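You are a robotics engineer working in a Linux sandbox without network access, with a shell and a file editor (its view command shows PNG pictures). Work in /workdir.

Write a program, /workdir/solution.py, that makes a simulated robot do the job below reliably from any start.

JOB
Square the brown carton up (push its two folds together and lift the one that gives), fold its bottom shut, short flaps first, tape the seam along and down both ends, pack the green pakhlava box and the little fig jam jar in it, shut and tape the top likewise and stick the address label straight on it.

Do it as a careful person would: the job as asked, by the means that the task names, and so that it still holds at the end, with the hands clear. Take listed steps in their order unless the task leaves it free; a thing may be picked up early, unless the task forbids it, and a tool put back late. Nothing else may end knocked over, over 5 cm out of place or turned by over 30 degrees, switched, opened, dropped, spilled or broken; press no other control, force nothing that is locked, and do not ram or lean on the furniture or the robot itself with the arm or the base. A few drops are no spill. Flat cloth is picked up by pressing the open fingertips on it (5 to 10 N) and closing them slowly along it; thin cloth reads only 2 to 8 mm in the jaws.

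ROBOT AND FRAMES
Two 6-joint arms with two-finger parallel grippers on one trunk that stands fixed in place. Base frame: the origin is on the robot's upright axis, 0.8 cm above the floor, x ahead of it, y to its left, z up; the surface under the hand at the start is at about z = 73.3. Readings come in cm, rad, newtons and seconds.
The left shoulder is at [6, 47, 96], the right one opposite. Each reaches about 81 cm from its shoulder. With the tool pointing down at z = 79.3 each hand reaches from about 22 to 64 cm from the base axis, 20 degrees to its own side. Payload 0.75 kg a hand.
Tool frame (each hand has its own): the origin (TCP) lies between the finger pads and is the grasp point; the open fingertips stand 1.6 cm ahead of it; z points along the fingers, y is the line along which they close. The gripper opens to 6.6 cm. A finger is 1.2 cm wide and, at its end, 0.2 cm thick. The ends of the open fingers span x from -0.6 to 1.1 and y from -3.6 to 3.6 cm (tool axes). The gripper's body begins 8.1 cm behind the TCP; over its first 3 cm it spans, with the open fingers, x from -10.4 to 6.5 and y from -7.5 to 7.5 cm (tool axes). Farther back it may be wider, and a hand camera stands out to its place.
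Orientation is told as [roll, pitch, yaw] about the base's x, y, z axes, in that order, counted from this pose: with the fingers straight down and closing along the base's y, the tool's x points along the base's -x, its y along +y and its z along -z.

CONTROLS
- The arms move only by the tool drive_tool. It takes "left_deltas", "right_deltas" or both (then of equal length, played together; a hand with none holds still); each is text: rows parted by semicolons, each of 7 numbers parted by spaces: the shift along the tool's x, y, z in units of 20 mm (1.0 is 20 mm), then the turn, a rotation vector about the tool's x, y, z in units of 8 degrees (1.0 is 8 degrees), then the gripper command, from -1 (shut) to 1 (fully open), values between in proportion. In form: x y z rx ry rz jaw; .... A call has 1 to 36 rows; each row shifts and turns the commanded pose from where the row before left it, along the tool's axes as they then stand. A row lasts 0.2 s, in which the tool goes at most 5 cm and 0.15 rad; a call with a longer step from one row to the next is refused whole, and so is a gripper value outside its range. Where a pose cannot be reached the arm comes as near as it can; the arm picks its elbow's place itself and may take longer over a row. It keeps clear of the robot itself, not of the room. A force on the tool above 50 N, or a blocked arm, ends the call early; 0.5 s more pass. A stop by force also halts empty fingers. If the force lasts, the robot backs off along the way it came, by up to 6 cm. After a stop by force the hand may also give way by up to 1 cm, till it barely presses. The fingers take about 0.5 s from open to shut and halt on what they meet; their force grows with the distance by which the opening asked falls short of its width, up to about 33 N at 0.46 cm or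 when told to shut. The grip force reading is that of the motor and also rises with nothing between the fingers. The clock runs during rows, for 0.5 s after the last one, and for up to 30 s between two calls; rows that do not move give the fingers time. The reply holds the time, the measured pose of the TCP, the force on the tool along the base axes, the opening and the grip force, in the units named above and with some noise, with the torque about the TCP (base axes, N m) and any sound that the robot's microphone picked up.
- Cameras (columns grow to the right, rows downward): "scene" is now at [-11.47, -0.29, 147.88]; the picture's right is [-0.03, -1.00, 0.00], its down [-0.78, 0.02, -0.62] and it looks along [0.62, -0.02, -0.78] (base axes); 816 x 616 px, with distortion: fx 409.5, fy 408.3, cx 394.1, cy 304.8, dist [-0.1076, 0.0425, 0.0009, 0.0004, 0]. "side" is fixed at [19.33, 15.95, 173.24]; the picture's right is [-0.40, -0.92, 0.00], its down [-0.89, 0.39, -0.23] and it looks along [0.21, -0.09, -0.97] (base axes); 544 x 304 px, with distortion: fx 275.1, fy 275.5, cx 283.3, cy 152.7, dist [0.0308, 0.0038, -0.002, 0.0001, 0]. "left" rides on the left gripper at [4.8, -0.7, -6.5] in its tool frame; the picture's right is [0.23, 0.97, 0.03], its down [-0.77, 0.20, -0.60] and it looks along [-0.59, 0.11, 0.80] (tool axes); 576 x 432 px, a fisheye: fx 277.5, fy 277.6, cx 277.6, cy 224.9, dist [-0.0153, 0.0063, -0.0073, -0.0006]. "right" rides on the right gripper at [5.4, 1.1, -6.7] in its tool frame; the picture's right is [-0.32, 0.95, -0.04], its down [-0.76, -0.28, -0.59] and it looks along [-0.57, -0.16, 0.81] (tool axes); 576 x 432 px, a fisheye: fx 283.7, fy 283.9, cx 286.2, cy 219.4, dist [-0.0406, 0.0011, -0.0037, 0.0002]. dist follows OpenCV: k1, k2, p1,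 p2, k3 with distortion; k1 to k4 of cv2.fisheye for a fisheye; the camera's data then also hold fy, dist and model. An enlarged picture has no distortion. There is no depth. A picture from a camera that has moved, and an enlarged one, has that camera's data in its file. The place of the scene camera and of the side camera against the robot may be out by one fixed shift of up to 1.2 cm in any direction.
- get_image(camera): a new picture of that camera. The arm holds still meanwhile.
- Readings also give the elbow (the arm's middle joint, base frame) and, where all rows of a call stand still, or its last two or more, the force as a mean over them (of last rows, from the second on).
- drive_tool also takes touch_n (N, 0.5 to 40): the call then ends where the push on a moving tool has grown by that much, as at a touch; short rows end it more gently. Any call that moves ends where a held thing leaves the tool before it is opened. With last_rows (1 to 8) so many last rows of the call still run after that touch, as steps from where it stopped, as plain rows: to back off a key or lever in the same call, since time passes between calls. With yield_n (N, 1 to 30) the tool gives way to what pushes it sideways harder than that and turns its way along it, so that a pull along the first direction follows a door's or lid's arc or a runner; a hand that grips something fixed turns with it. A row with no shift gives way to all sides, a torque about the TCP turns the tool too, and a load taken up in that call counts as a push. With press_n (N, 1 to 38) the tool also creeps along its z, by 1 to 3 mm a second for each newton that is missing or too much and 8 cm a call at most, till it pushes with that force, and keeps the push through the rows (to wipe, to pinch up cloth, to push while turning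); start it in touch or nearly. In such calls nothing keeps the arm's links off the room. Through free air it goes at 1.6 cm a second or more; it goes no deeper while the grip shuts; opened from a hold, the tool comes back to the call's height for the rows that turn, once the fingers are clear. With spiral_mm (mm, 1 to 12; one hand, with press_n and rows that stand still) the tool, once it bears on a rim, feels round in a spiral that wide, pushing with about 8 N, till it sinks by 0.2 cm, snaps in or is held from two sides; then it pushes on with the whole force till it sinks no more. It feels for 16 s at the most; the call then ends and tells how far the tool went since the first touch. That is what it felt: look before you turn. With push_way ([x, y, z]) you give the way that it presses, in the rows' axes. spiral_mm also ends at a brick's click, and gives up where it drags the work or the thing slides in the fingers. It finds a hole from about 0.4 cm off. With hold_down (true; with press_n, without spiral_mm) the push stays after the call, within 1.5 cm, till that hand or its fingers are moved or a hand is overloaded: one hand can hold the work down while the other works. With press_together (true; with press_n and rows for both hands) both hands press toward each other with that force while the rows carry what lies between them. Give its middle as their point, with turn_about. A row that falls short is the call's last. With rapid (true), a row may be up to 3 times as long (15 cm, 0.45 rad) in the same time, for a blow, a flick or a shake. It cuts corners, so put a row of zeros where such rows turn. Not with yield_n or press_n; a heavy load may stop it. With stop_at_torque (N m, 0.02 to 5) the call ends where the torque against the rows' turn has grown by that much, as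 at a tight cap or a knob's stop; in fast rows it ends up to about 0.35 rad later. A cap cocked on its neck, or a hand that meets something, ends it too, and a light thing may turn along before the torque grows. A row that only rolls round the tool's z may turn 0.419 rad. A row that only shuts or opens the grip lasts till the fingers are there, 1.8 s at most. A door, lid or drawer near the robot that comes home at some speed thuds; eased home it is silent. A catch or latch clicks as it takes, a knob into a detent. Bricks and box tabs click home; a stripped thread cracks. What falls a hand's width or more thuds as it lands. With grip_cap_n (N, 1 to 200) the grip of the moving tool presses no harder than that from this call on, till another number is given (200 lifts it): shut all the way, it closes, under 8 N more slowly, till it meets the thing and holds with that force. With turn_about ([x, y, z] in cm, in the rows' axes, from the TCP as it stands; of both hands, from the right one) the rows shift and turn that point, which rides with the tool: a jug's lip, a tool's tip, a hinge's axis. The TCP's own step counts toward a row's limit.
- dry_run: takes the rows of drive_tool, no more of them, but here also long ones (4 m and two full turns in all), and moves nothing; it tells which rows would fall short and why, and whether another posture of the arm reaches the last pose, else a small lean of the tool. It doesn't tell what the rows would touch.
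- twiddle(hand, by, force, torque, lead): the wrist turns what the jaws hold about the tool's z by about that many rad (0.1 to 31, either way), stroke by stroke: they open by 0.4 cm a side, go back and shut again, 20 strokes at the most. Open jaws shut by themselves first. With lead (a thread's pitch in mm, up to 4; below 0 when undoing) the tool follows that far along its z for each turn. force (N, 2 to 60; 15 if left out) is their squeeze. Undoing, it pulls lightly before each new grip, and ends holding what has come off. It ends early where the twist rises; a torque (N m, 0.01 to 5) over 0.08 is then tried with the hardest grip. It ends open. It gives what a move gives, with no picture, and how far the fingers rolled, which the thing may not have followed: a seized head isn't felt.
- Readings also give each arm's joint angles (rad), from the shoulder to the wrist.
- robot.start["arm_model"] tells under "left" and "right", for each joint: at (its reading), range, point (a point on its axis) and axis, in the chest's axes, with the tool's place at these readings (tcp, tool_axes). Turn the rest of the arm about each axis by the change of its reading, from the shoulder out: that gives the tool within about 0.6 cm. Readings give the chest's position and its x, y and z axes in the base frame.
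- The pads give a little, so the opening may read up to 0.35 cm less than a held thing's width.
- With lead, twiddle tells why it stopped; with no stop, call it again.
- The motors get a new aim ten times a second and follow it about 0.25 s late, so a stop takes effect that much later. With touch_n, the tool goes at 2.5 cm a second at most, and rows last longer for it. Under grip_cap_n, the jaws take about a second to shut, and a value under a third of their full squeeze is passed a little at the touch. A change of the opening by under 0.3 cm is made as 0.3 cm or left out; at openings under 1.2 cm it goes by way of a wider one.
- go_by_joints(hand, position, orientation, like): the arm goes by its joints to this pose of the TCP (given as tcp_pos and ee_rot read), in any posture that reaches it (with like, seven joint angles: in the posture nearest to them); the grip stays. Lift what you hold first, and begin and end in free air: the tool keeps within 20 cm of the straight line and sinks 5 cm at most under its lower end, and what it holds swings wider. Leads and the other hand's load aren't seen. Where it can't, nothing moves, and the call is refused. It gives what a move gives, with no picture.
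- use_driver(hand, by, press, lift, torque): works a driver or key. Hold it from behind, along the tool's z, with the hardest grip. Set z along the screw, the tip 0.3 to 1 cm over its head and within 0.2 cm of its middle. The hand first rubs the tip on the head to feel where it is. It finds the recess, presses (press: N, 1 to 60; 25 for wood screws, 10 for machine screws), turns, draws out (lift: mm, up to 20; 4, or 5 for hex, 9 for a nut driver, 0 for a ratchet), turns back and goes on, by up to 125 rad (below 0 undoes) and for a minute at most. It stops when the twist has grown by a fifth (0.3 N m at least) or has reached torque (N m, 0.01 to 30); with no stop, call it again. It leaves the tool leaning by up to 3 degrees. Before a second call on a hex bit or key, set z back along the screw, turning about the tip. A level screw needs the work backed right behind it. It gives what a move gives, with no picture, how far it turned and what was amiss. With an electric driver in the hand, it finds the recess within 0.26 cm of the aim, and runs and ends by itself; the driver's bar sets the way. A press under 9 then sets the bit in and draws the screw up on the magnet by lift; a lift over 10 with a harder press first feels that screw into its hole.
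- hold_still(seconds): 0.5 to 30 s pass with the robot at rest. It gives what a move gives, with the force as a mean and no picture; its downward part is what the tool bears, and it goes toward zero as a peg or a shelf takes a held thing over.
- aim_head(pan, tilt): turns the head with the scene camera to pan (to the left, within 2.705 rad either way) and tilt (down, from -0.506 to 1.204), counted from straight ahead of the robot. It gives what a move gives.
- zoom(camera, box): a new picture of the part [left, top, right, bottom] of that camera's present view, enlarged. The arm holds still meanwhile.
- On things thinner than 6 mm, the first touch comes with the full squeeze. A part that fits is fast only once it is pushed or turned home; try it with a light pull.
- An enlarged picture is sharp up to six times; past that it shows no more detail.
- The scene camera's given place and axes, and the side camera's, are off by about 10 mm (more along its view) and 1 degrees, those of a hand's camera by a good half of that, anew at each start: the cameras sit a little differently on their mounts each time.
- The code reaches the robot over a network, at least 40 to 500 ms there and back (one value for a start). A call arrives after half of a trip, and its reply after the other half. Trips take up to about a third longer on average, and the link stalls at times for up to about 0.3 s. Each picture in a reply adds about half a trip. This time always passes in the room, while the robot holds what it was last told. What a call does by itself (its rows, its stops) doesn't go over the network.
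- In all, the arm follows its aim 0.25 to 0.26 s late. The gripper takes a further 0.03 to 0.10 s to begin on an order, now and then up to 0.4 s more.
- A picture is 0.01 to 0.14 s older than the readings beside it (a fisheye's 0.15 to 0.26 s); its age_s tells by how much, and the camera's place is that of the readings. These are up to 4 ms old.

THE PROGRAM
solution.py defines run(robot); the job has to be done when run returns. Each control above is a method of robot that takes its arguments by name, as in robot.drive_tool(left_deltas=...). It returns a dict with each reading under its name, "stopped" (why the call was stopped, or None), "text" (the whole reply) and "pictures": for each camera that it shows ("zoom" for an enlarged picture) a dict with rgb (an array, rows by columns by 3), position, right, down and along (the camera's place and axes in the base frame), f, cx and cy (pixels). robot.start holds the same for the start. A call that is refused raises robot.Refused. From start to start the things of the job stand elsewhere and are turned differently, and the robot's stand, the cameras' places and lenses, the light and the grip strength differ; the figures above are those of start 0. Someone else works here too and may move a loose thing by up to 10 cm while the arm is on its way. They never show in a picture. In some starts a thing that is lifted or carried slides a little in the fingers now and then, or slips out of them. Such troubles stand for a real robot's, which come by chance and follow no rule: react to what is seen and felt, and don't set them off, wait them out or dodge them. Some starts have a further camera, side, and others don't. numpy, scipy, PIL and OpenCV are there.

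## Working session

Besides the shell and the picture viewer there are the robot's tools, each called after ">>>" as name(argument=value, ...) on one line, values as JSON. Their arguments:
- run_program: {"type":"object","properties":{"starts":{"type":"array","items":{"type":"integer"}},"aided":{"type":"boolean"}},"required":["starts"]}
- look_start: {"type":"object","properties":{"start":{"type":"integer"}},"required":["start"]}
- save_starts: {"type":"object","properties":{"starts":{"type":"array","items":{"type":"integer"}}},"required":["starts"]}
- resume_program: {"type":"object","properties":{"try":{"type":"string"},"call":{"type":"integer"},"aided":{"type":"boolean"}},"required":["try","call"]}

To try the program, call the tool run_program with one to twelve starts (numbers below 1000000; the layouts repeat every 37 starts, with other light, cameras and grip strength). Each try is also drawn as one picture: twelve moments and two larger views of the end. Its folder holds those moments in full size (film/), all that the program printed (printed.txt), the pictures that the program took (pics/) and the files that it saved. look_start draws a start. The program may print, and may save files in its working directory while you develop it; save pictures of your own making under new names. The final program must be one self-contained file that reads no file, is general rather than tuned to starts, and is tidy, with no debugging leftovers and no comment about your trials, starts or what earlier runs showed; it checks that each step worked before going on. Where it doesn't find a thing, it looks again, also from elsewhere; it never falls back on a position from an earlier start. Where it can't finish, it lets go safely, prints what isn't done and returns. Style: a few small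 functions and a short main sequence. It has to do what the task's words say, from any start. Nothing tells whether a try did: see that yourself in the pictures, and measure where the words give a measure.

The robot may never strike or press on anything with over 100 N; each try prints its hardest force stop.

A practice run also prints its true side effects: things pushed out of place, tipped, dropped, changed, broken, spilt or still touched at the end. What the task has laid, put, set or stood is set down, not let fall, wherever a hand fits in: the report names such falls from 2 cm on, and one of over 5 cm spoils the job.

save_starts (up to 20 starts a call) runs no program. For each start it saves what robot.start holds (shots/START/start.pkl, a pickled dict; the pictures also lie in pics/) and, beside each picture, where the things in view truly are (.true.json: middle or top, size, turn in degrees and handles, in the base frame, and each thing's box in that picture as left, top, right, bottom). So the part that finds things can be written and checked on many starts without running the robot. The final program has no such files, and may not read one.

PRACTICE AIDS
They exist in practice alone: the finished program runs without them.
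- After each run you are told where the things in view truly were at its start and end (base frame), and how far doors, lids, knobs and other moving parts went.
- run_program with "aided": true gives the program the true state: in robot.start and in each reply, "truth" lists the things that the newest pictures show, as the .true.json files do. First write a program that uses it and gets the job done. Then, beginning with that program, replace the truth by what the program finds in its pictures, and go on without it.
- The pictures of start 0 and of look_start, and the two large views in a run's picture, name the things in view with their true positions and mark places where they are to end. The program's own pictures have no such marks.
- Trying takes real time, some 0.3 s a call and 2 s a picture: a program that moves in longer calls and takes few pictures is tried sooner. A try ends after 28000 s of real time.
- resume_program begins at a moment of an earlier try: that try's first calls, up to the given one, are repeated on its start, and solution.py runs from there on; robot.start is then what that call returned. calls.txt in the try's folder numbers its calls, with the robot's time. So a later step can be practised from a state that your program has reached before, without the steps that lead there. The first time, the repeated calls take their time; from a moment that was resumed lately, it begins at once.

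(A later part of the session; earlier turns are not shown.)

```bash
cd /workdir && cat src/d_vision.py
```

```text
# ------------------------------------------------------------------ pictures

Picture = namedtuple("Picture", "rgb frame focus centre grey")  # grey: the table's colour
# Colours: the least and the most hue, saturation and brightness, all against the table's.
BROWN, RED = ((20, 0.17, -1.3), (85, 0.62, 0.4)), ((-35, 0.5, -1.2), (30, 3, 0.7))
GREEN, YELLOW = ((110, 0.25, -1.7), (180, 3, 0.4)), ((63, 0.55, -1), (100, 3, 0.6))
DARK, WARM = ((-180, 0, -5), (180, 0.5, -0.38)), ((-35, 0.22, -1.2), (85, 3, 0.7))
FINGER = np.array([(side * x, y, -depth) for depth, x, thickness in ((0, 0.5, 0.1), (0.3, 0.6, 0.11), (5.7, 2.4, 1.9))
                   for side in (-1, 1) for y in (0, thickness)])


def camera_frame(shot):
    return np.vstack([np.transpose([shot[key] for key in ("right", "down", "along", "position")]), [0, 0, 0, 1]])


def blur(image, sigma):
    return cv2.GaussianBlur(np.float32(image), (0, 0), sigma)


def look(job, point, half):
    """An enlarged picture from the scene camera, about 2 * half wide at the point."""
    lens, (x, y, depth) = job.lens, carried(inv(camera_frame(job.lens) @ job.mount), [point])[0]
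    middle = np.array([x, y]) / depth * lens["f"] * (1 + lens["dist"][0] * (x * x + y * y) / depth ** 2)
    size = np.array(lens["rgb"].shape[1::-1]) - 1
    reach = np.minimum(half * lens["f"] / depth * np.array([1, 0.75]), size / 2)
    middle = np.clip(middle + (lens["cx"], lens["cy"]), reach, size - reach)
    shot = job.robot.zoom(camera="scene", box=[int(edge) for edge in (*middle - reach, *middle + reach)])["pictures"]["zoom"]
    return Picture(blur(shot["rgb"], 1), camera_frame(shot) @ job.mount, shot["f"], (shot["cx"], shot["cy"]), job.grey)


def look_at(job, name):
    frame, size = job.blocks(CARTON)[0] if name == CARTON else job.things[name]
    return look(job, place(frame @ shift(z=size[Z] / 2)), 19 if max(size) < 20 else 32)


def overview(job):
    return look(job, (45, -10, job.table), 72)


def look_by_hand(job, hand):
    """An enlarged picture from a hand's camera, whose place is corrected by where the fingertips show."""
    arm, shot = job.arms[hand], job.robot.zoom(camera=hand, box=[96, 16, 480, 304])["pictures"]["zoom"]
    rgb, frame = blur(shot["rgb"], 1), arm.at @ TIPS_TO_TCP @ inv(arm.tcp(arm.measured)) @ camera_frame(shot)
    picture, errors = Picture(rgb, frame, shot["f"], (shot["cx"], shot["cy"]), table_colour(rgb)), []
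    for tip, pixel in see_fingertips(picture, arm, 25):
        known, ray = place(arm.at @ shift(*tip) - frame), rays(picture, pixel)
        errors.append(known - ray * (known @ ray) / (ray @ ray))
    return picture._replace(frame=shift(*np.mean(errors, 0)) @ frame) if errors else picture


def seen_from(frame, picture):
    return picture._replace(frame=inv(frame) @ picture.frame)


def project(picture, points):
    view = (np.asarray(points) - place(picture.frame)) @ picture.frame[:3, :3]
    return view[..., :2] / np.maximum(view[..., 2:], 1) * picture.focus + picture.centre


def rays(picture, pixels):
    return np.insert((pixels - np.array(picture.centre)) / picture.focus, 2, 1, axis=-1) @ picture.frame[:3, :3].T


def level_with(picture, pixel, height):
    """The point at that height which the pixel shows."""
    ray = rays(picture, pixel)
    return place(picture.frame) + ray * (height - place(picture.frame)[Z]) / ray[Z]


def colours_at(picture, xs, ys, zs):
    pixels = np.clip(project(picture, np.column_stack(grid(xs, ys, zs))), 0, np.array(picture.rgb.shape[1::-1]) - 1)
    return picture.rgb[tuple(np.int32(pixels).T[::-1])]


def table_colour(colours):
    return np.median(colours[colours.min(-1) >= np.median(colours.min(-1))], 0)


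def tints(picture):
    red, green, blue = np.moveaxis(np.log((picture.rgb + 4) / (picture.grey + 4)), -1, 0)
    return np.dstack([atan(green - blue, red - green), np.hypot(green - blue, red - green), np.max([red, green, blue], 0)])


def evidence(job, picture, colour):
    """1 where the picture shows the colour, -1 where it is plain, and near 0 where the colour could be hidden."""
    tint = tints(picture)
    plain = (tint[..., 1] < 0.17) * np.interp(tint[..., 2], [-0.9, -0.5], [0, 1])
    across = np.cross(place(job.edge - picture.frame), job.edge[:3, Y])
    over_table = rays(picture, np.dstack(np.indices(plain.shape)[::-1])) @ across > 0
    return np.float32(np.where(cv2.inRange(tint, *np.array(colour)) * over_table, 1, -np.maximum(plain, 0.1)))


def silhouette(picture, parts, holes=()):
    """Where the picture would show these convex parts."""
    canvas = np.zeros(picture.rgb.shape[:2], np.float32)
    for i, part in enumerate([*parts, *holes]):
        cv2.fillConvexPoly(canvas, cv2.convexHull(np.int32(project(picture, part) * 16)), float(i < len(parts)), shift=4)
    return canvas


def match(image, shape, pixel, offset, size, sigma, reach):
    """How far the shape's outline around the pixel is shifted in the image, and its contrast there."""
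    edges = cv2.getRectSubPix(blur(shape, sigma) - blur(shape, 2 * sigma), (size, size), pixel.tolist())
    edges *= np.outer(np.hanning(size), np.hanning(size)) ** 0.5
    edges /= np.where(edges > 0, edges[edges > 0].sum(), -edges[edges < 0].sum()) + 1e-3
    contrast = cv2.matchTemplate(cv2.getRectSubPix(image, (size + 2 * reach,) * 2, (pixel + offset).tolist()), edges, cv2.TM_CCORR)
    return offset + np.subtract(cv2.minMaxLoc(contrast)[3], reach), contrast.max()


def best_fit(signs, shape_for, spans):
    """The changes, each within its span, with which the shape best covers the evidence."""
    def cost(shares):
        return 100 * shares @ shares - np.sum(shape_for(*shares * spans) * signs)

    return spans * differential_evolution(cost, [(-1, 1)] * len(spans), x0=np.zeros(len(spans)), popsize=6, maxiter=40,
                                          recombination=0.9, tol=0, polish=False, seed=0).x


def see_fingertips(picture, arm, reach):
    """Each open fingertip that shows clearly within so many pixels of its place: that place in the hand, and its pixel."""
    dark = -np.log(np.clip(picture.rgb.max(2), 60, 130))
    fingers = silhouette(seen_from(arm.at, picture), [(FINGER + (0, arm.opening / 2, 0)) * (1, side, 1) for side in (-1, 1)])
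    rough, _ = match(dark, fingers, project(picture, place(arm.at)), 0, 341, 4, reach)
    for tip in np.array([(0, side * (arm.opening / 2 + 0.05), 0) for side in (-1, 1)]):
        pixel = project(picture, place(arm.at @ shift(*tip)))
        offset, contrast = match(dark, fingers, pixel, rough, 51, 1, 22)
        if contrast > 0.25:
            yield tip, pixel + offset


# ------------------------------------------------------------------ finding things

# outline: gives the parts that have the thing's colour, and the holes in them, for values near one of the guesses
Model = namedtuple("Model", "name frame outline guesses spans")
# The colour that tells a thing (the label by its feeder), how far to either side its turn is sought, and the least contrast.
LOOKS = {CARTON: (BROWN, 45, 0.7), GUN: (RED, 180, 0.68), BOX: (GREEN, 90, 1), JAR: (YELLOW, 0, 1), LABEL: (DARK, 60, 1)}


def carton_model(job, stance):
    def outline(angle, *upper_flaps):
        flaps = job.flaps.copy()
        flaps[job.upper_end] = upper_flaps
        return carton_parts(stance, max(angle, 2), flaps), []

    angles = range(2, 91, 22) if stance == BOTTOM_NEAR else [job.angle]
    spans = [15 * (job.flaps[BOTTOM].min() < 30)] + [0 if stance % 2 else 14] * 4
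    return Model(CARTON, job.carton, outline, [(angle, *job.upper_flaps) for angle in angles], spans)


def thing_model(job, name, leeway):
    def outline(width, height):
        size = job.things[name].size * (width, width, height)
        if name == LABEL:
            return [FEEDER_OUTLINE], [corners(size)]
        return {GUN: GUN_OUTLINE[:2], BOX: [corners(size)], JAR: [drum(0.5, 0.79, 1.12) * size[X]]}[name], []

    return Model(name, job.things[name].frame, outline, [(1, 1)], [leeway, leeway * (name == BOX)])


def locate(job, picture, model):
    """Seeks a thing all over the picture. Returns the contrast along its outline, its frame and the outline's values."""
    def shape(frame, values):
        return silhouette(seen_from(frame, picture), *model.outline(*values))

    def at_pixel(turn, values):
        middle = np.vstack(model.outline(*values)[0]).mean(0)
        height = job.table + middle[Z] + FEEDER.size[Z] * (model.name == LABEL)
        return spot(*level_with(picture, pixel, height), yaw_of(model.frame) + turn) @ shift(*-middle), values

    def changed(x, y, yaw, *changes):
        return rough[0] @ spot(x, y, 0, yaw), np.add(rough[1], changes)

    colour, turns, _ = LOOKS[model.name]
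    signs, pixel = evidence(job, picture, colour), np.array(picture.rgb.shape[1::-1]) / 2
    options = [(turn, values) for turn in range(-turns, turns + 1, 15) for values in model.guesses]
    for reach in (380, 50):
        scale = picture.focus / max(norm(place(at_pixel(*options[0])[0] - picture.frame)), 10)
        found = [(*match(signs, shape(*at_pixel(*option)), pixel, 0, 701, 0.6 * scale, reach), option) for option in options]
        offset, _, option = max(found, key=lambda result: result[1] - abs(result[2][0]) / 1500)
        pixel = pixel + offset
    rough = at_pixel(*option)
    frame, values = changed(*best_fit(signs, lambda *changes: shape(*changed(*changes)), [1.5, 1.5, min(turns, 14), *model.spans]))
    return match(signs, shape(frame, values), pixel, 0, 901, 0.2 * scale, 0)[1], frame, values


def views(job, model):
    """Pictures in which to seek a thing: as the arms stand, with the arms out of the way, and from a hand above it."""
    hand = LEFT if place(model.frame)[Y] > 0 else RIGHT
    yield look_at(job, model.name)
    if model.name in (BOX, JAR) and norm(place(job.arms[hand].at - model.frame)) < 20:
        yield look_by_hand(job, hand)
    job.park()
    yield overview(job)
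    job.travel({hand: Way(spot(*place(model.frame), -25 * SIDES[hand]) @ aim(-9, 0, 20, 0, 90), WIDE_OPEN)})
    yield look_by_hand(job, hand)


def find(job, name, leeway=0):
    """Takes note of where the thing now is and returns its frame; leeway is how much its size may be out by."""
    model = carton_model(job, job.stance) if name == CARTON else thing_model(job, name, leeway)
    for picture in views(job, model):
        contrast, frame, values = locate(job, picture, model)
        if contrast > LOOKS[name][2]:
            if name == CARTON:
                job.carton, job.angle = frame, max(values[0], 2)
            else:
                job.things[name] = Block(frame, job.things[name].size * values[[0, 0, 1]])
            return frame
    raise Trouble(f"the {name} is not to be seen")


def find_stance(job, *stances):
    picture = look_at(job, CARTON)
    job.stance = max(stances, key=lambda stance: locate(job, picture, carton_model(job, stance))[0])
    find(job, CARTON)


def find_flat_carton(job):
    """Seeks it at any turn. The slit between its upper flaps lies nearer to the fold that stays down."""
    def slit_depth(frame):
        xs, ys = (SHORT - LONG) / 2 + np.arange(-2, 2, 0.1), np.arange(WALL / 2 + 1, BRIM - 1, 0.5)
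        shades = np.array([[np.log(colours_at(seen_from(frame, picture), x, side * ys, 1.3) + 4).mean() for side in (-1, 1)] for x in xs])
        return np.sum(np.median(shades, 0) - shades.min(0))

    picture, model = overview(job), carton_model(job, BOTTOM_NEAR)
    job.carton = max((locate(job, picture, model._replace(frame=spin(Z, yaw))) for yaw in (-90, 0)), key=lambda fit: fit[0])[1]
    find(job, CARTON)
    picture = look_at(job, CARTON)
    job.carton = max(job.carton @ spin(Z, [0, 180]), key=slit_depth)


def find_table(job):
    """Takes note of the table's colour and its near edge."""
    def edge(x, yaw):
        return spot(26 + x, -5, job.table, yaw)

    def top(x, yaw):
        return silhouette(picture, [[*carried(edge(x, yaw), [(0, -45, 0), (0, 45, 0)]), (50, -50, job.table), (50, 40, job.table)]])

    picture = overview(job)
    job.grey = table_colour(colours_at(picture, np.arange(33, 67), np.arange(-60, 50), job.table))
    job.edge = edge(*best_fit(np.sign(tints(picture._replace(grey=job.grey))[..., 2] + 0.45), top, [11, 12]))


def find_wall(job):
    """The wall just beyond the table's right edge, which is sought to the right of the tape gun."""
    def contrast(line):
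        inner, outer = (colours_at(seen_from(line, picture), range(-12, 28), y, 0) + 4 for y in (0.8, -0.8))
        return norm(np.tanh(4 * np.log(inner / outer)).mean(0))

    picture, (ys, yaws) = overview(job), grid(np.arange(-50, -20), np.arange(-4, 5))
    edge = max(spot(*place(job.things[GUN].frame), yaw_of(job.edge)) @ spot(0, ys, 0, yaws), key=contrast)
    return Block(edge @ shift(y=-12), (200, 20, 100))


def find_fallen_gun(job):
    """Which way up the tape gun lies, and the frame on the table under it."""
    def tipped(lie):
        handle, hub, plate = (carried(lie, part) for part in (GUN_OUTLINE[0], GUN_OUTLINE[1] - (0, 0, 5), GUN_PLATE))
        return flat._replace(outline=lambda *_: ([handle, hub], [plate]))

    flat = thing_model(job, GUN, 0)
    for picture in views(job, flat):
        fits = [(*locate(job, picture, flat if lie is ON_PLATE else tipped(lie)), lie) for lie in (ON_PLATE, ON_EDGE, UPSIDE_DOWN)]
        contrast, frame, _, lie = max(fits, key=lambda fit: fit[0])
        if contrast > LOOKS[GUN][2]:
            job.note(GUN, frame @ lie)
            return lie, frame
    raise Trouble(f"the {GUN} is not to be seen")


def find_gun_in_hand(job, slide, droop):
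    """Takes note of how the gun has slid and drooped between the pads, by that much at most."""
    def slid(x, z, turn):
        return arm.at @ shift(x, 0, z - 1.5) @ spin(Y, turn) @ shift(z=1.5) @ inv(arm.load.grip)

    def shape(*changes):
        return silhouette(seen_from(slid(*changes), picture), GUN_OUTLINE)

    arm = job.arms[RIGHT]
    picture = look(job, place(slid(0, 0, 0)), 23)
    arm.load = arm.load._replace(grip=inv(slid(*best_fit(evidence(job, picture, WARM), shape, [slide, slide, droop]))) @ arm.at)


def roller_beside_seam(job):
    """How far the roller runs beside the seam on the carton's top, by its black end; 0 if that does not show."""
    arm, half_width = job.arms[RIGHT], place(ROLLER)[Z]
    end = inv(job.rim) @ arm.at @ arm.nose @ shift(z=half_width)
    picture = seen_from(job.rim, look(job, place(job.rim @ end), 17))
    pixel, dark = project(picture, place(end)), -np.log(np.clip(picture.rgb / job.grey, 0.15, 0.5))[..., 0]
    offset, contrast = match(dark, silhouette(seen_from(end, picture), [drum(1.2, 0, 0)]), pixel, 0, 151, 5, 70)
    return level_with(picture, pixel + offset, 1.35)[Y] + half_width if contrast > 0.7 else 0


# ------------------------------------------------------------------ checking the work


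def confirm_flaps(job, which, angle):
    """Takes note of the angle that upper flaps were bent to, unless one of them still shows where it stood."""
    before = job.flaps.copy()
    job.upper_flaps[which] = angle
    find(job, CARTON)
    picture = look_at(job, CARTON)
    signs, picture = evidence(job, picture, BROWN), seen_from(job.carton, picture)
    covered = silhouette(picture, carton_parts(job.stance, job.angle, job.flaps))
    for part in carton_parts(job.stance, job.angle, before):
        if np.sum(signs[silhouette(picture, [part]) > covered] - 0.5) > 400:
            job.flaps = before
            raise Trouble("a flap did not stay as it was bent")


def clear_view(job):
    """A picture of the carton with the arms out of the way."""
    job.park()
    find(job, CARTON)
    return look_at(job, CARTON)


def is_spread(job):
    picture = clear_view(job)
    spread, upright = (silhouette(seen_from(job.carton, picture), carton_parts(job.stance, job.angle, flaps))
                       for flaps in (job.flaps, np.maximum(job.flaps, 0)))
    return np.sum((spread - upright) * evidence(job, picture, BROWN)) > 0


def is_packed(job, name):
    picture = clear_view(job)
    opening = silhouette(seen_from(job.rim, picture), [corners((LONG, SHORT, 0))])
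    return blur(opening * evidence(job, picture, LOOKS[name][0]) > 0, 10).max() > 0.45


def shows_tape(picture, xs, zs):
    """Whether the seam's line is redder there than the card to either side of it."""
    near, middle, far = (np.log(np.median(colours_at(picture, xs, y + np.linspace(-0.8, 0.8, 9), zs), 0) + 4) for y in (-4.8, 0, 4.8))
    return (middle - (near + far) / 2) @ (2, -1, 0) > 0.08


def view_of_right_end(job):
    """The right hand's picture, in the rim's frame, shifted to agree with the carton's far corner."""
    picture = look_by_hand(job, RIGHT)
    signs, picture = evidence(job, picture, WARM), seen_from(job.rim, picture)
    body = silhouette(picture, [corners((2 * END, 2 * SIDE, -2 * BRIM))])
    return picture._replace(centre=picture.centre + match(signs, body, project(picture, (END, 3, -2)), 0, 201, 3, 70)[0])


def check_tape(job):
    """The scene camera sees the seam and the left end wall, the right hand's camera the right one."""
    job.park(LEFT)
    find(job, CARTON)
    scene = seen_from(job.rim, look_at(job, CARTON))
    job.travel({RIGHT: Way(job.rim @ aim(END + 7, -5, 1, 130, 22, -90), WIDE_OPEN)})
    if not all(shows_tape(scene, (x - 0.3, x, x + 0.3), 0.2) for x in range(-10, 11, 2)):
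        raise Trouble("the tape does not cover the seam")
    ends = {-END: scene, END: view_of_right_end(job)}
    if not all(shows_tape(picture, x, (z - 0.3, z, z + 0.3)) for x, picture in ends.items() for z in (-1.5, -3)):
        raise Trouble("the tape does not run down both ends")


def feeder_is_bare(job):
    picture = look_at(job, LABEL)
    bed = silhouette(seen_from(job.things[LABEL].frame, picture), [corners((6, 2, 0)) - (0, 0.8, 0)])
    return np.average(evidence(job, picture, DARK), weights=bed) > -0.4


def check_label(job, seat):
    def shape(x, y, yaw):
        return silhouette(seen_from(seat @ spot(x, y, 0, yaw), picture), [corners(SIZES[LABEL])])

    picture = clear_view(job)
    picture = seen_from(job.rim, picture)
    card = np.median(colours_at(picture, range(-8, 9), (-4.5, -5.5), 0), 0)
    white = np.sign(picture.rgb - 1.3 * card)[..., 2] * silhouette(picture, [corners((2 * END, 2 * SIDE, CARD))])
    x, y, yaw = best_fit(white, shape, [4, 4, 30])
    if np.average(white, weights=shape(x, y, yaw)) < 0.4:
        raise Trouble("the label does not lie on the carton")
    if abs(yaw) > 8:
        raise Trouble("the label is askew")
```

```bash
cd /workdir && sed -n 440,861p src/e_steps.py
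```

```text
def crease_long_flap(job, k):
    """The left hand turns a long flap in by its edge; for the first, the right hand holds the short flaps down."""
    def to_flap(_):
        ways = {LEFT: Way(job.rim @ pinching_long_flap(k, [rest, rest, 35, 75], [6, 0, 0, 0]), 5)}
        return {RIGHT: Way(job.rim @ on_short_flaps(np.interp(rest, [-15, 0], [0, 1.2])), WIDE_OPEN), **ways} if k > 0 else ways

    def let_go(angle):
        arms.move(LEFT, rim @ pinching_long_flap(k, angle, [0, 0, 0, 7]), [0, 2, 2, 2])

    arms, index = job.arms, 2 if k > 0 else 3
    rest = job.upper_flaps[index]
    if job.retry and k > 0:
        fold_short_flaps(job)
    ways, rim = close_in(job, CARTON, to_flap), job.rim
    if k > 0:
        arms.glide({RIGHT: ways[RIGHT]}, speed=7)
    arms.move(LEFT, ways[LEFT].poses[:2])
    arms.grip(LEFT, 0)
    arms.move(LEFT, rim @ pinching_long_flap(k, np.linspace(rest, 35, 6)), speed=4)
    jammed = norm(difference(arms[LEFT].pose, arms[LEFT].at)[3:]) > 4
    if jammed:
        let_go(rest)
    if k > 0:
        arms.move(RIGHT, ways[RIGHT].poses[1::-1])
    if jammed:
        raise Trouble("a long flap jammed on the short ones")
    arms.move(LEFT, rim @ pinching_long_flap(k, [45, 55, 65, 75]), speed=4)
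    arms.wait(4)
    arms.move(LEFT, rim @ pinching_long_flap(k, 60))
    let_go(45)
    job.angle, job.upper_flaps[SHORT_FLAPS] = 90, 88
    confirm_flaps(job, index, 40)


def shut_long_flaps(job):
    """Presses both long flaps flat at once."""
    arms = job.arms
    close_in(job, CARTON, lambda _: pair(job.rim, lambda k: above(at_long_flap(k, np.array([15, 90])), 3), 0))
    rim = job.rim
    arms.glide(pair(rim, lambda k: at_long_flap(k, 20)))
    arms.insist(pair(rim, lambda k: at_long_flap(k, np.array([45, 60, 75, 88, 88]))))
    arms.wait(6)
    gap = max(place(arm.at - rim)[Z] for arm in arms.values())
    arms.glide(pair(rim, lambda k: [at_long_flap(k, 55), inward(k, -5.5 - 2.5 * k, 3 * k, 8, 50)]), speed=7)
    job.upper_flaps[LONG_FLAPS] = 52
    arms.move(RIGHT, rim @ inward(-1, END + 3, 0, 12, 50), speed=17)
    if gap > 2.5:
        raise Trouble("the long flaps did not go flat")


def grip_gun(job, poses, force=200):
    arm = job.arms[RIGHT]
    job.arms.move(RIGHT, poses, speed=7)
    if place(arm.at - arm.pose)[Z] > 1.5 or not 1.5 < job.arms.grip(RIGHT, 0, force) < 4:
        raise Trouble("the fingers missed the tape gun")


def tip_gun_back(job, frame):
    poses = frame @ spin(X, [0, 0, -24, -48]) @ aim(-7.5, -2.9, 0.8, 0, 75, 180) @ shift(z=[-9, 0, 0, 0])
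    job.travel({RIGHT: Way(poses, WIDE_OPEN)})
    grip_gun(job, poses[:2])
    job.arms.move(RIGHT, poses[2:], speed=4)
    job.note(GUN, frame @ shift(y=4.4))


def hoist_gun_back(job, frame, flip):
    """Lifted loosely by its handle's end, the gun swings to hang, and can then be laid in its place either way up."""
    dips, rolls = np.array(grid(np.arange(45, 140, 10), (0, 180)))[..., None]
    up = frame @ aim([-12, -12, -9, 0], -1.8 * cos(flip), [9, 1, 18, 32], 0, dips, rolls)
    down = job.gun_places[-1] @ aim([-8, -3, -1, -4, -8, -10], -1.8, [32, 32, 24, 19, 11, 1.7], 0, [85, 50, 50, 55, 60, 65], rolls + flip)
    blocks = [PLATFORM, *job.limits, *job.blocks(GUN, CARTON)]
    best = roomiest(room(RIGHT, shift()[None], up, blocks, WIDE_OPEN), room(RIGHT, shift()[None], down, job.limits))
    job.travel({RIGHT: Way(up[best], WIDE_OPEN)})
    grip_gun(job, up[best, :2], 16)
    job.arms.move(RIGHT, up[best, 2:], speed=5)
    job.travel({RIGHT: Way(down[best])})
    job.arms.move(RIGHT, down[best], speed=5)
    job.note(GUN, job.gun_places[-1])


def drag_gun_nearer(job):
    """Takes the gun by its handle's end or by its roller, and draws it over the table to where the hand has room."""
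    gun, home = job.things[GUN].frame, place(job.gun_places[-1])
    end, bearing, dip, roll, x, y = grid((0, 1), (-25, 0, 25), range(35, 90, 10), (0, 180), range(40, 61, 4), home[Y] + np.arange(-6, 7, 6))
    ends = gun @ [shift(-13, -1.8, 2.9), ROLLER @ spin(Z, 155)]
    grips = spot(*place(ends).T, yaw_of(ends))[end] @ aim(0, 0, 0, bearing, dip, roll)
    pulls = shift(*(np.outer(goal - start, [0, 0, 0.5, 1]) for goal, start in zip((x, y), place(gun))))
    poses, blocks = pulls @ grips[:, None] @ shift(z=[-7, 1.8, 1.8, 1.8]), job.limits + job.blocks(CARTON)
    best = roomiest(*(room(RIGHT, poses[:, i], shift(), [PLATFORM, *blocks], WIDE_OPEN) for i in range(4)), 4 - (x - 40) / 5 - abs(bearing) / 25,
                    clearance(balls_at(pulls[:, -1] @ gun, GUN_BALLS), blocks), from_edge(job, pulls[:, -1] @ gun) - 10)
    job.travel({RIGHT: Way(poses[best], WIDE_OPEN)})
    grip_gun(job, poses[best, :2], 16)
    job.arms.move(RIGHT, poses[best, 2:], speed=5)
    job.note(GUN, pulls[best, -1] @ gun)


def right_gun(job):
    """Makes the tape gun fit to be taken if a fall has left it far off, on its edge, upside down or hard to get at."""
    for _ in range(3):
        lie, frame = find_fallen_gun(job)
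        if lie is ON_PLATE and room(RIGHT, frame @ spin(Z, [-15, 0, 15]), TO_GUN, [PLATFORM, *job.limits]).max() > 0:
            break
        if norm(place(frame @ shift([-12, 0]) - SHOULDER[RIGHT]), axis=1).max() > 62:
            drag_gun_nearer(job)
        elif lie is ON_EDGE:
            tip_gun_back(job, frame)
        else:
            hoist_gun_back(job, frame, 180 * (lie is UPSIDE_DOWN))
        job.arms.grip(RIGHT, 5.5)
        rise(job, 0, RIGHT, back=10)


def take_gun(job):
    arms = job.arms
    if not arms[RIGHT].load.name:
        if job.retry:
            right_gun(job)
        ways = close_in(job, GUN, lambda gun: {RIGHT: Way(gun @ TO_GUN, 5.5)})
        job.gun_places = job.gun_places or [job.things[GUN].frame]
        grip_gun(job, ways[RIGHT].poses)
        arms[RIGHT].load = Load(GUN, job.things.pop(GUN), GUN_GRIP, 0.55, GUN_BALLS, ROLLER)
        job.travel({RIGHT: Way(moved(arms[RIGHT].pose, [0, 0, 19, 0, -55, 0]))})  # held flat, it would droop in the fingers


def set_down(job, hand, frame):
    """Puts what the hand holds back on the table."""
    arms, load = job.arms, job.arms[hand].load
    poses = above(shift(z=0.2) @ frame @ (GUN_GRIP if load.name == GUN else load.grip), 10)
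    job.travel({hand: Way(poses)})
    arms.move(hand, poses)
    arms[hand].load, job.things[load.name] = NO_LOAD, load.thing._replace(frame=frame)
    arms.grip(hand, min(arms[hand].opening + 2.8, WIDE_OPEN))
    rise(job, 0, hand, back=10)


def lay_gun(job, frame):
    take_gun(job)
    set_down(job, RIGHT, frame)
    offset = difference(find(job, GUN), frame)
    if norm(offset[:3]) > 3 or norm(offset[3:]) > 18:
        raise Trouble("the tape gun did not come to lie in its place")


def move_gun_aside(job):
    """Lays the tape gun aside if it is in the way of the right hand, or of the flat carton as that is turned."""
    def spare(guns):
        return clearance(balls_at(inv(guns), balls), GUN_PARTS)

    gun = job.gun_places[0] if job.gun_places else job.things[GUN].frame
    aslant = abs(lacking_turn(job.carton)) > ASLANT
    flat = job.carton @ spin(Z, aslant * lacking_turn(job.carton))
    poses = [*flat @ at_fold(-1, [FOLD + 1.5, FOLD - 2], 0), *tumbling(RIGHT, job.work_spot[None])[0]]
    balls = np.vstack([*balls_at(np.array(poses), hand_balls(AJAR)), (*place(flat), aslant * (np.hypot(FOLD, BRIM) + 4))])
    if spare(gun) < 1:
        aside, yaw = grid(np.arange(18), np.arange(-30, 61, 10))
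        spots = shift(*place(gun)) @ spot(0, -aside, 0, yaw)
        goal = spots[roomiest(spare(spots), room(RIGHT, spots, TO_GUN, job.limits, WIDE_OPEN), 3 - aside / 5 - abs(yaw - yaw_of(gun)) / 60,
                              clearance(balls_at(spots, GUN_BALLS), job.limits + job.blocks(CARTON)))]
        lay_gun(job, goal)
        job.gun_places.append(goal)


def lay_tape(job):
    """Up the right end wall, along the seam and down the left end wall, where the blade cuts it."""
    def roll(stations, speed=4):
        push = np.array(stations)[:, 3:] @ seam[:3, [X, Z]].T
        arms.glide({RIGHT: Way(seam @ gun_at(stations) @ arm.load.grip, push=push),
                    LEFT: Way([arms[LEFT].pose] * len(push), push=18 * DOWN - push * (0.5, 0.5, 0))}, speed)
        return place(inv(seam) @ arm.at @ arm.nose)[[X, Z]] - stations[-1][:2]  # how far off the carton keeps the roller

    def to_seam(_):
        return {RIGHT: Way(job.rim @ gun_at(TAPE_START + TAPE_OVER + TAPE_ALONG + TAPE_ROUND) @ arm.load.grip),
                LEFT: Way(job.rim @ above(ON_SEAM, 7), WIDE_OPEN)}

    arms, arm = job.arms, job.arms[RIGHT]
    close_in(job, CARTON, to_seam)
    for slide, droop in ((0, 50), (2.5, 20)):
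        find_gun_in_hand(job, slide, droop)
        job.travel(to_seam(job.carton))
    arms.move(LEFT, job.rim @ above(ON_SEAM, 6), push=np.outer([0, 18], DOWN), speed=6)
    seam = job.rim @ shift(y=(0, 0, 0.8, -0.8, 0)[job.retry])
    seam = seam @ shift(0.7 * roll(TAPE_START, 3)[0])
    at_wall = roll(TAPE_UP, 3)[0]
    arms.snaps = 0
    for stations in (TAPE_OVER + TAPE_HOPS[0], *TAPE_HOPS[1:]):
        if roll(stations, 1.2)[0] < at_wall + 0.6:
            break
    seam = seam @ shift(z=roll(TAPE_ON)[1])
    arms.move(LEFT, job.rim @ [shift(-3, 0, 5) @ ON_SEAM, shift(-2, 1.5, 5.5) @ BESIDE_SEAM, BESIDE_SEAM], 5, np.outer([0, 0, 18], DOWN))
    job.upper_flaps[:] = 90
    for stations, drift in ((TAPE_ALONG, -0.3), (TAPE_ROUND, 0)):
        seam = seam @ shift(y=-0.8 * roller_beside_seam(job) - drift)
        roll(stations)
    roll(np.multiply(TAPE_DOWN, (1, 1, 1, 1 + job.retry / 6, 1)), 1.5)
    in_one_piece, arms.snaps = not arms.snaps, 0
    for station in TAPE_CUT:
        roll([station])
        if arms.snaps:
            break
    roll(TAPE_OFF, 6)
    arms.move(LEFT, job.rim @ shift([-2, -5], [1.5, 3], 5.5) @ BESIDE_SEAM)
    return in_one_piece


def tape_seam(job):
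    if not job.arms[RIGHT].load.name:
        fetch_back(job)
    take_gun(job)
    in_one_piece = lay_tape(job)
    attempt(job, lay_gun, job.gun_places[0 if job.stance == TOP_UP else -1])
    check_tape(job)
    if not in_one_piece:
        raise Trouble("the tape tore on the way")


def spread_long_flaps(job):
    """Bends the long top flaps outward to make way for the hand."""
    arms = job.arms
    arms.glide(close_in(job, CARTON, lambda _: pair(job.rim, lambda k: above(inside_long_flap(k, 20), 6), 0)))
    arms.insist(pair(job.rim, lambda k: inside_long_flap(k, np.array([-10, -20, -30, -38]))))
    arms.wait(4)
    arms.glide(pair(job.rim, lambda k: above(inside_long_flap(k, 0), 6)[::-1]))
    job.upper_flaps[LONG_FLAPS] = -17
    if not is_spread(job):
        raise Trouble("the long flaps did not stay spread")


def slide_to(job, goal):
    """Pushes the carton along its length with the open fingers of one hand, which also turn it as wanted."""
    distance = place(inv(find(job, CARTON)) @ goal)[X]
    if abs(distance) > 1.5:
        hand, other = HANDS if distance > 0 else HANDS[::-1]
        k = SIDES[hand]
        poses = inward(k, -k * (END + np.array([3.4, 1.9, 0.4, 3.4])), 0, [15, 8.7, 8.7, 15], 49)
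        job.park(other)
        close_in(job, CARTON, lambda carton: {hand: Way(carton @ poses, WIDE_OPEN)})
        end = goal @ shift(y=place(inv(goal) @ job.carton)[Y])
        job.arms.move(hand, np.array([job.carton, job.carton, end, end]) @ poses, speed=6)
        job.carton = end
        if abs(place(inv(find(job, CARTON)) @ end)[X]) > 3:
            raise Trouble("the carton did not slide to its place")


def take_item(job, name):
    """One finger goes down beside the thing and feels up to it; then the hand rights itself and the other passes it."""
    def to_item(frame):
        width, grip = job.things[name].size[Y], item_grip(name, job.things[name].size)
        turn, side = grid((0, 180) if name == BOX else np.arange(0, 360, 15), (-1, 1))
        finger = shift(y=side * WIDE_OPEN / 2)[:, None]
        gaps, tilts = np.array([1.2, 1.2, 0, 0, (WIDE_OPEN - width) / 2]), np.array([22, 22, 22, 0, 0])
        pivots = shift(0, side[:, None] * (width / 2 + gaps), place(grip)[Z] + np.array([3.7, 0, 0, 0, 0]))
        poses = frame @ spin(Z, turn)[:, None] @ pivots @ spin(X, -side[:, None] * tilts) @ shift(z=-place(grip)[Z]) @ inv(finger) @ grip
        others = [PLATFORM, *BODY, *job.blocks(CARTON, *set(job.things) - {name})]
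        twist = abs(postures(LEFT, poses[:, -1])[0][0][:, [3, 5]]).sum(1)
        best = roomiest(*(room(LEFT, poses[:, i], shift(), others, WIDE_OPEN) for i in range(5)), 4 - twist / 40)
        return {LEFT: Way(poses[best], WIDE_OPEN)}

    arms = job.arms
    arms.glide(close_in(job, name, to_item), speed=5)
    size = job.things[name].size
    if abs(arms.grip(LEFT, 0, 6 if name == BOX else 20) - size[Y]) > 0.9:
        raise Trouble(f"the fingers missed the {name}")
    balls = np.array([(x * (size[X] - size[Y]) / 2, 0, size[Z] / 2, 3.3) for x in (-1, 0, 1)])
    arms[LEFT].load = Load(name, job.things.pop(name), item_grip(name, size), 0.15, balls)
    rise(job, 9, LEFT)


def move_jar_aside(job):
    """Sets the jar down farther to the left if it crowds the place for the carton."""
    arm = job.arms[LEFT]
    if clearance(footprint(job.pack_spot, END, SIDE), job.blocks(JAR)) < 2:
        take_item(job, JAR)
    if arm.load.name:
        x, y, yaw = grid(np.arange(32, 50, 2), np.arange(18, 42, 2), np.arange(-75, 1, 15))
        spots, others = spot(x, y, job.table, yaw), [PLATFORM, *BODY, *job.blocks(BOX, LABEL)]
        set_down(job, LEFT, spots[roomiest(room(LEFT, spots, [arm.load.grip], others, WIDE_OPEN), clearance(footprint(spots, 4, 4), others),
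                                           from_edge(job, spots) - 4, 4 - abs(y - 27) / 6 - abs(yaw + 30) / 30)])
        find(job, JAR)
    choose_spots(job)


def put_in(job, name):
    arms, thing = job.arms, job.arms[LEFT].load.thing
    lead = np.array([1, 1, 0.8, 0, 0]) * (2 if name == BOX else -1.5)
    poses = shift(lead, 0, [21, 14, 8, 4.5, 0]) @ SEATS[name] @ spin(Y, [-16, -11, -5, 0, 0]) @ item_grip(name, thing.size)
    ways = close_in(job, CARTON, lambda carton: {LEFT: Way(carton @ poses)})
    arms.glide(ways, speed=6)
    arms[LEFT].load, job.things[name] = NO_LOAD, thing
    arms.grip(LEFT, WIDE_OPEN)
    arms.move(LEFT, ways[LEFT].poses[::-1])


def pack(job, name):
    if not job.arms[LEFT].load.name and not (job.retry and is_packed(job, name)):
        take_item(job, name)
    if job.arms[LEFT].load.name:
        put_in(job, name)
    if not is_packed(job, name):
        raise Trouble(f"the {name} does not show in the carton")
    del job.things[name]


def take_label(job):
    """Pinches the label where it overhangs its feeder and draws it off."""
    def to_label(label):
        grips = LABEL_PINCH @ aim(0, 0, 0, np.arange(-30, -9, 5), 22, -90)
        best = roomiest(room(LEFT, label @ grips, shift(z=[0, -4]), [PLATFORM, *BODY, *job.blocks(CARTON)], 3),
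                        room(LEFT, label @ drawn[1] @ grips, shift(), BODY),
                        room(LEFT, job.rim @ LABEL_LAYING[1] @ grips, shift(), job.blocks(CARTON)),
                        room(LEFT, job.rim @ LABEL_SEAT @ grips, shift()))
        back = shift(*-4 * grips[best, :2, Z])
        return {LEFT: Way(label @ shift(y=0.3 * job.retry) @ above([back, shift()], 5) @ grips[best], 3)}

    arms, drawn = job.arms, shift(0, [-2.5, -5, -2], [0.8, 5, 15])
    ways = close_in(job, LABEL, to_label)
    label = job.things[LABEL]
    grip = inv(label.frame) @ ways[LEFT].poses[-1]
    arms.glide(ways, speed=6)
    arms.grip(LEFT, 0)
    arms.move(LEFT, label.frame @ drawn @ grip, speed=5)
    if not feeder_is_bare(job):
        raise Trouble("the fingers missed the label")
    arms[LEFT].load = Load(LABEL, label, grip, 0, np.array([(0, 0, -1, 4), (0, 2, -3, 4)]))


def lay_label(job):
    """The label's end hangs down, so it is laid on backward, trailing. The right hand tacks it before the left one lets go."""
    arms, laying = job.arms, LABEL_LAYING @ job.arms[LEFT].load.grip
    close_in(job, CARTON, lambda _: {LEFT: Way(job.rim @ laying), RIGHT: Way(job.rim @ on_label(16, 0, 8), 3)})
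    arms.move(LEFT, job.rim @ laying, speed=3)
    arms.move(RIGHT, job.rim @ on_label(2.5, 0.5, [4.5, 0]), push=np.outer([0, 6], DOWN))
    arms.move(LEFT, job.rim @ shift(z=0.5) @ laying[-1] @ shift(z=[0, 0, 0, 0, -7]), 1.3, speed=3)
    arms[LEFT].load = NO_LOAD


def press_label(job):
    """Dabs the label down all over, as wiping would drag the carton along."""
    xs, ys, heights = grid((3.2, 0, -3.2), (1.6, -1.6), (2, 0, 0, 2))
    rise(job, 5, back=3)
    job.park(LEFT)
    job.arms.glide(close_in(job, CARTON, lambda _: {RIGHT: Way(job.rim @ on_label(xs, ys, heights), 3, np.outer(heights == 0, 5 * DOWN))}), 5)
    check_label(job, LABEL_SEAT)


# ------------------------------------------------------------------ the job


def back_off(job):
    """After a mishap: takes note of what has slipped out, and frees the hands from the work."""
    for hand, arm in job.arms.items():
        if arm.lost_load:
            job.things[arm.load.name], arm.load = arm.load.thing, NO_LOAD
        if not arm.load.name and arm.opening > arm.jaw + 0.15:
            with suppress(Trouble):
                job.arms.grip(hand, min(arm.opening + 2, WIDE_OPEN))
    for hand, arm in job.arms.items():
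        with suppress(Trouble, job.robot.Refused):
            rise(job, 5, hand, back=5)
            if arm.adrift:
                job.arms.settle(arm)


def attempt(job, step, *arguments):
    """Does the step, and again, a little differently, where it goes wrong."""
    troubles = []
    for job.retry in (0, 1, 2, 3, 4, 1, 2, 3):
        try:
            return step(job, *arguments)
        except (Trouble, job.robot.Refused) as trouble:
            troubles.append(trouble)
            back_off(job)
    raise Trouble(troubles[0])


def give_up(job):
    """Puts back what the hands hold and takes them clear."""
    for hand, arm in job.arms.items():
        with suppress(Trouble, job.robot.Refused):
            if arm.load.name:
                set_down(job, hand, arm.load.thing.frame)
            job.park(hand)


def shutting(end):
    return [(f"fold the {end}'s short flaps", fold_short_flaps),
            (f"crease the {end}'s far flap", crease_long_flap, 1),
            (f"crease the {end}'s near flap", crease_long_flap, -1),
            (f"press the {end} shut", shut_long_flaps),
            (f"tape the {end}", tape_seam)]


STEPS = [("match the camera to the arms", get_ready),
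         ("find the things", survey),
         ("make room for the left hand", move_jar_aside),
         ("make room for the right hand", move_gun_aside),
         ("square the carton up", square_up),
         ("stand it bottom up", turn_to, BOTTOM_UP),
         *shutting("bottom"),
         ("lay it on its side", turn_to, TOP_NEAR),
         ("stand it upright", turn_to, TOP_UP),
         ("slide it toward the goods", lambda job: slide_to(job, job.pack_spot)),
         ("open it wide", spread_long_flaps),
         (f"pack the {BOX}", pack, BOX),
         (f"pack the {JAR}", pack, JAR),
         ("slide it back", lambda job: slide_to(job, job.work_spot)),
         *shutting("top"),
         ("take the label", take_label),
         ("lay it on the carton", lay_label),
         ("press it down", press_label)]


def run(robot):
    job = Job(robot)
    for done, (_, *step) in enumerate(STEPS):
        try:
            attempt(job, *step)
        except Trouble as trouble:
            give_up(job)
            print(f"Stopped: {trouble}. Not done: {'; '.join(name for name, *_ in STEPS[done:])}.")
            return
    print("The carton is packed, taped at both ends and labelled.")
```

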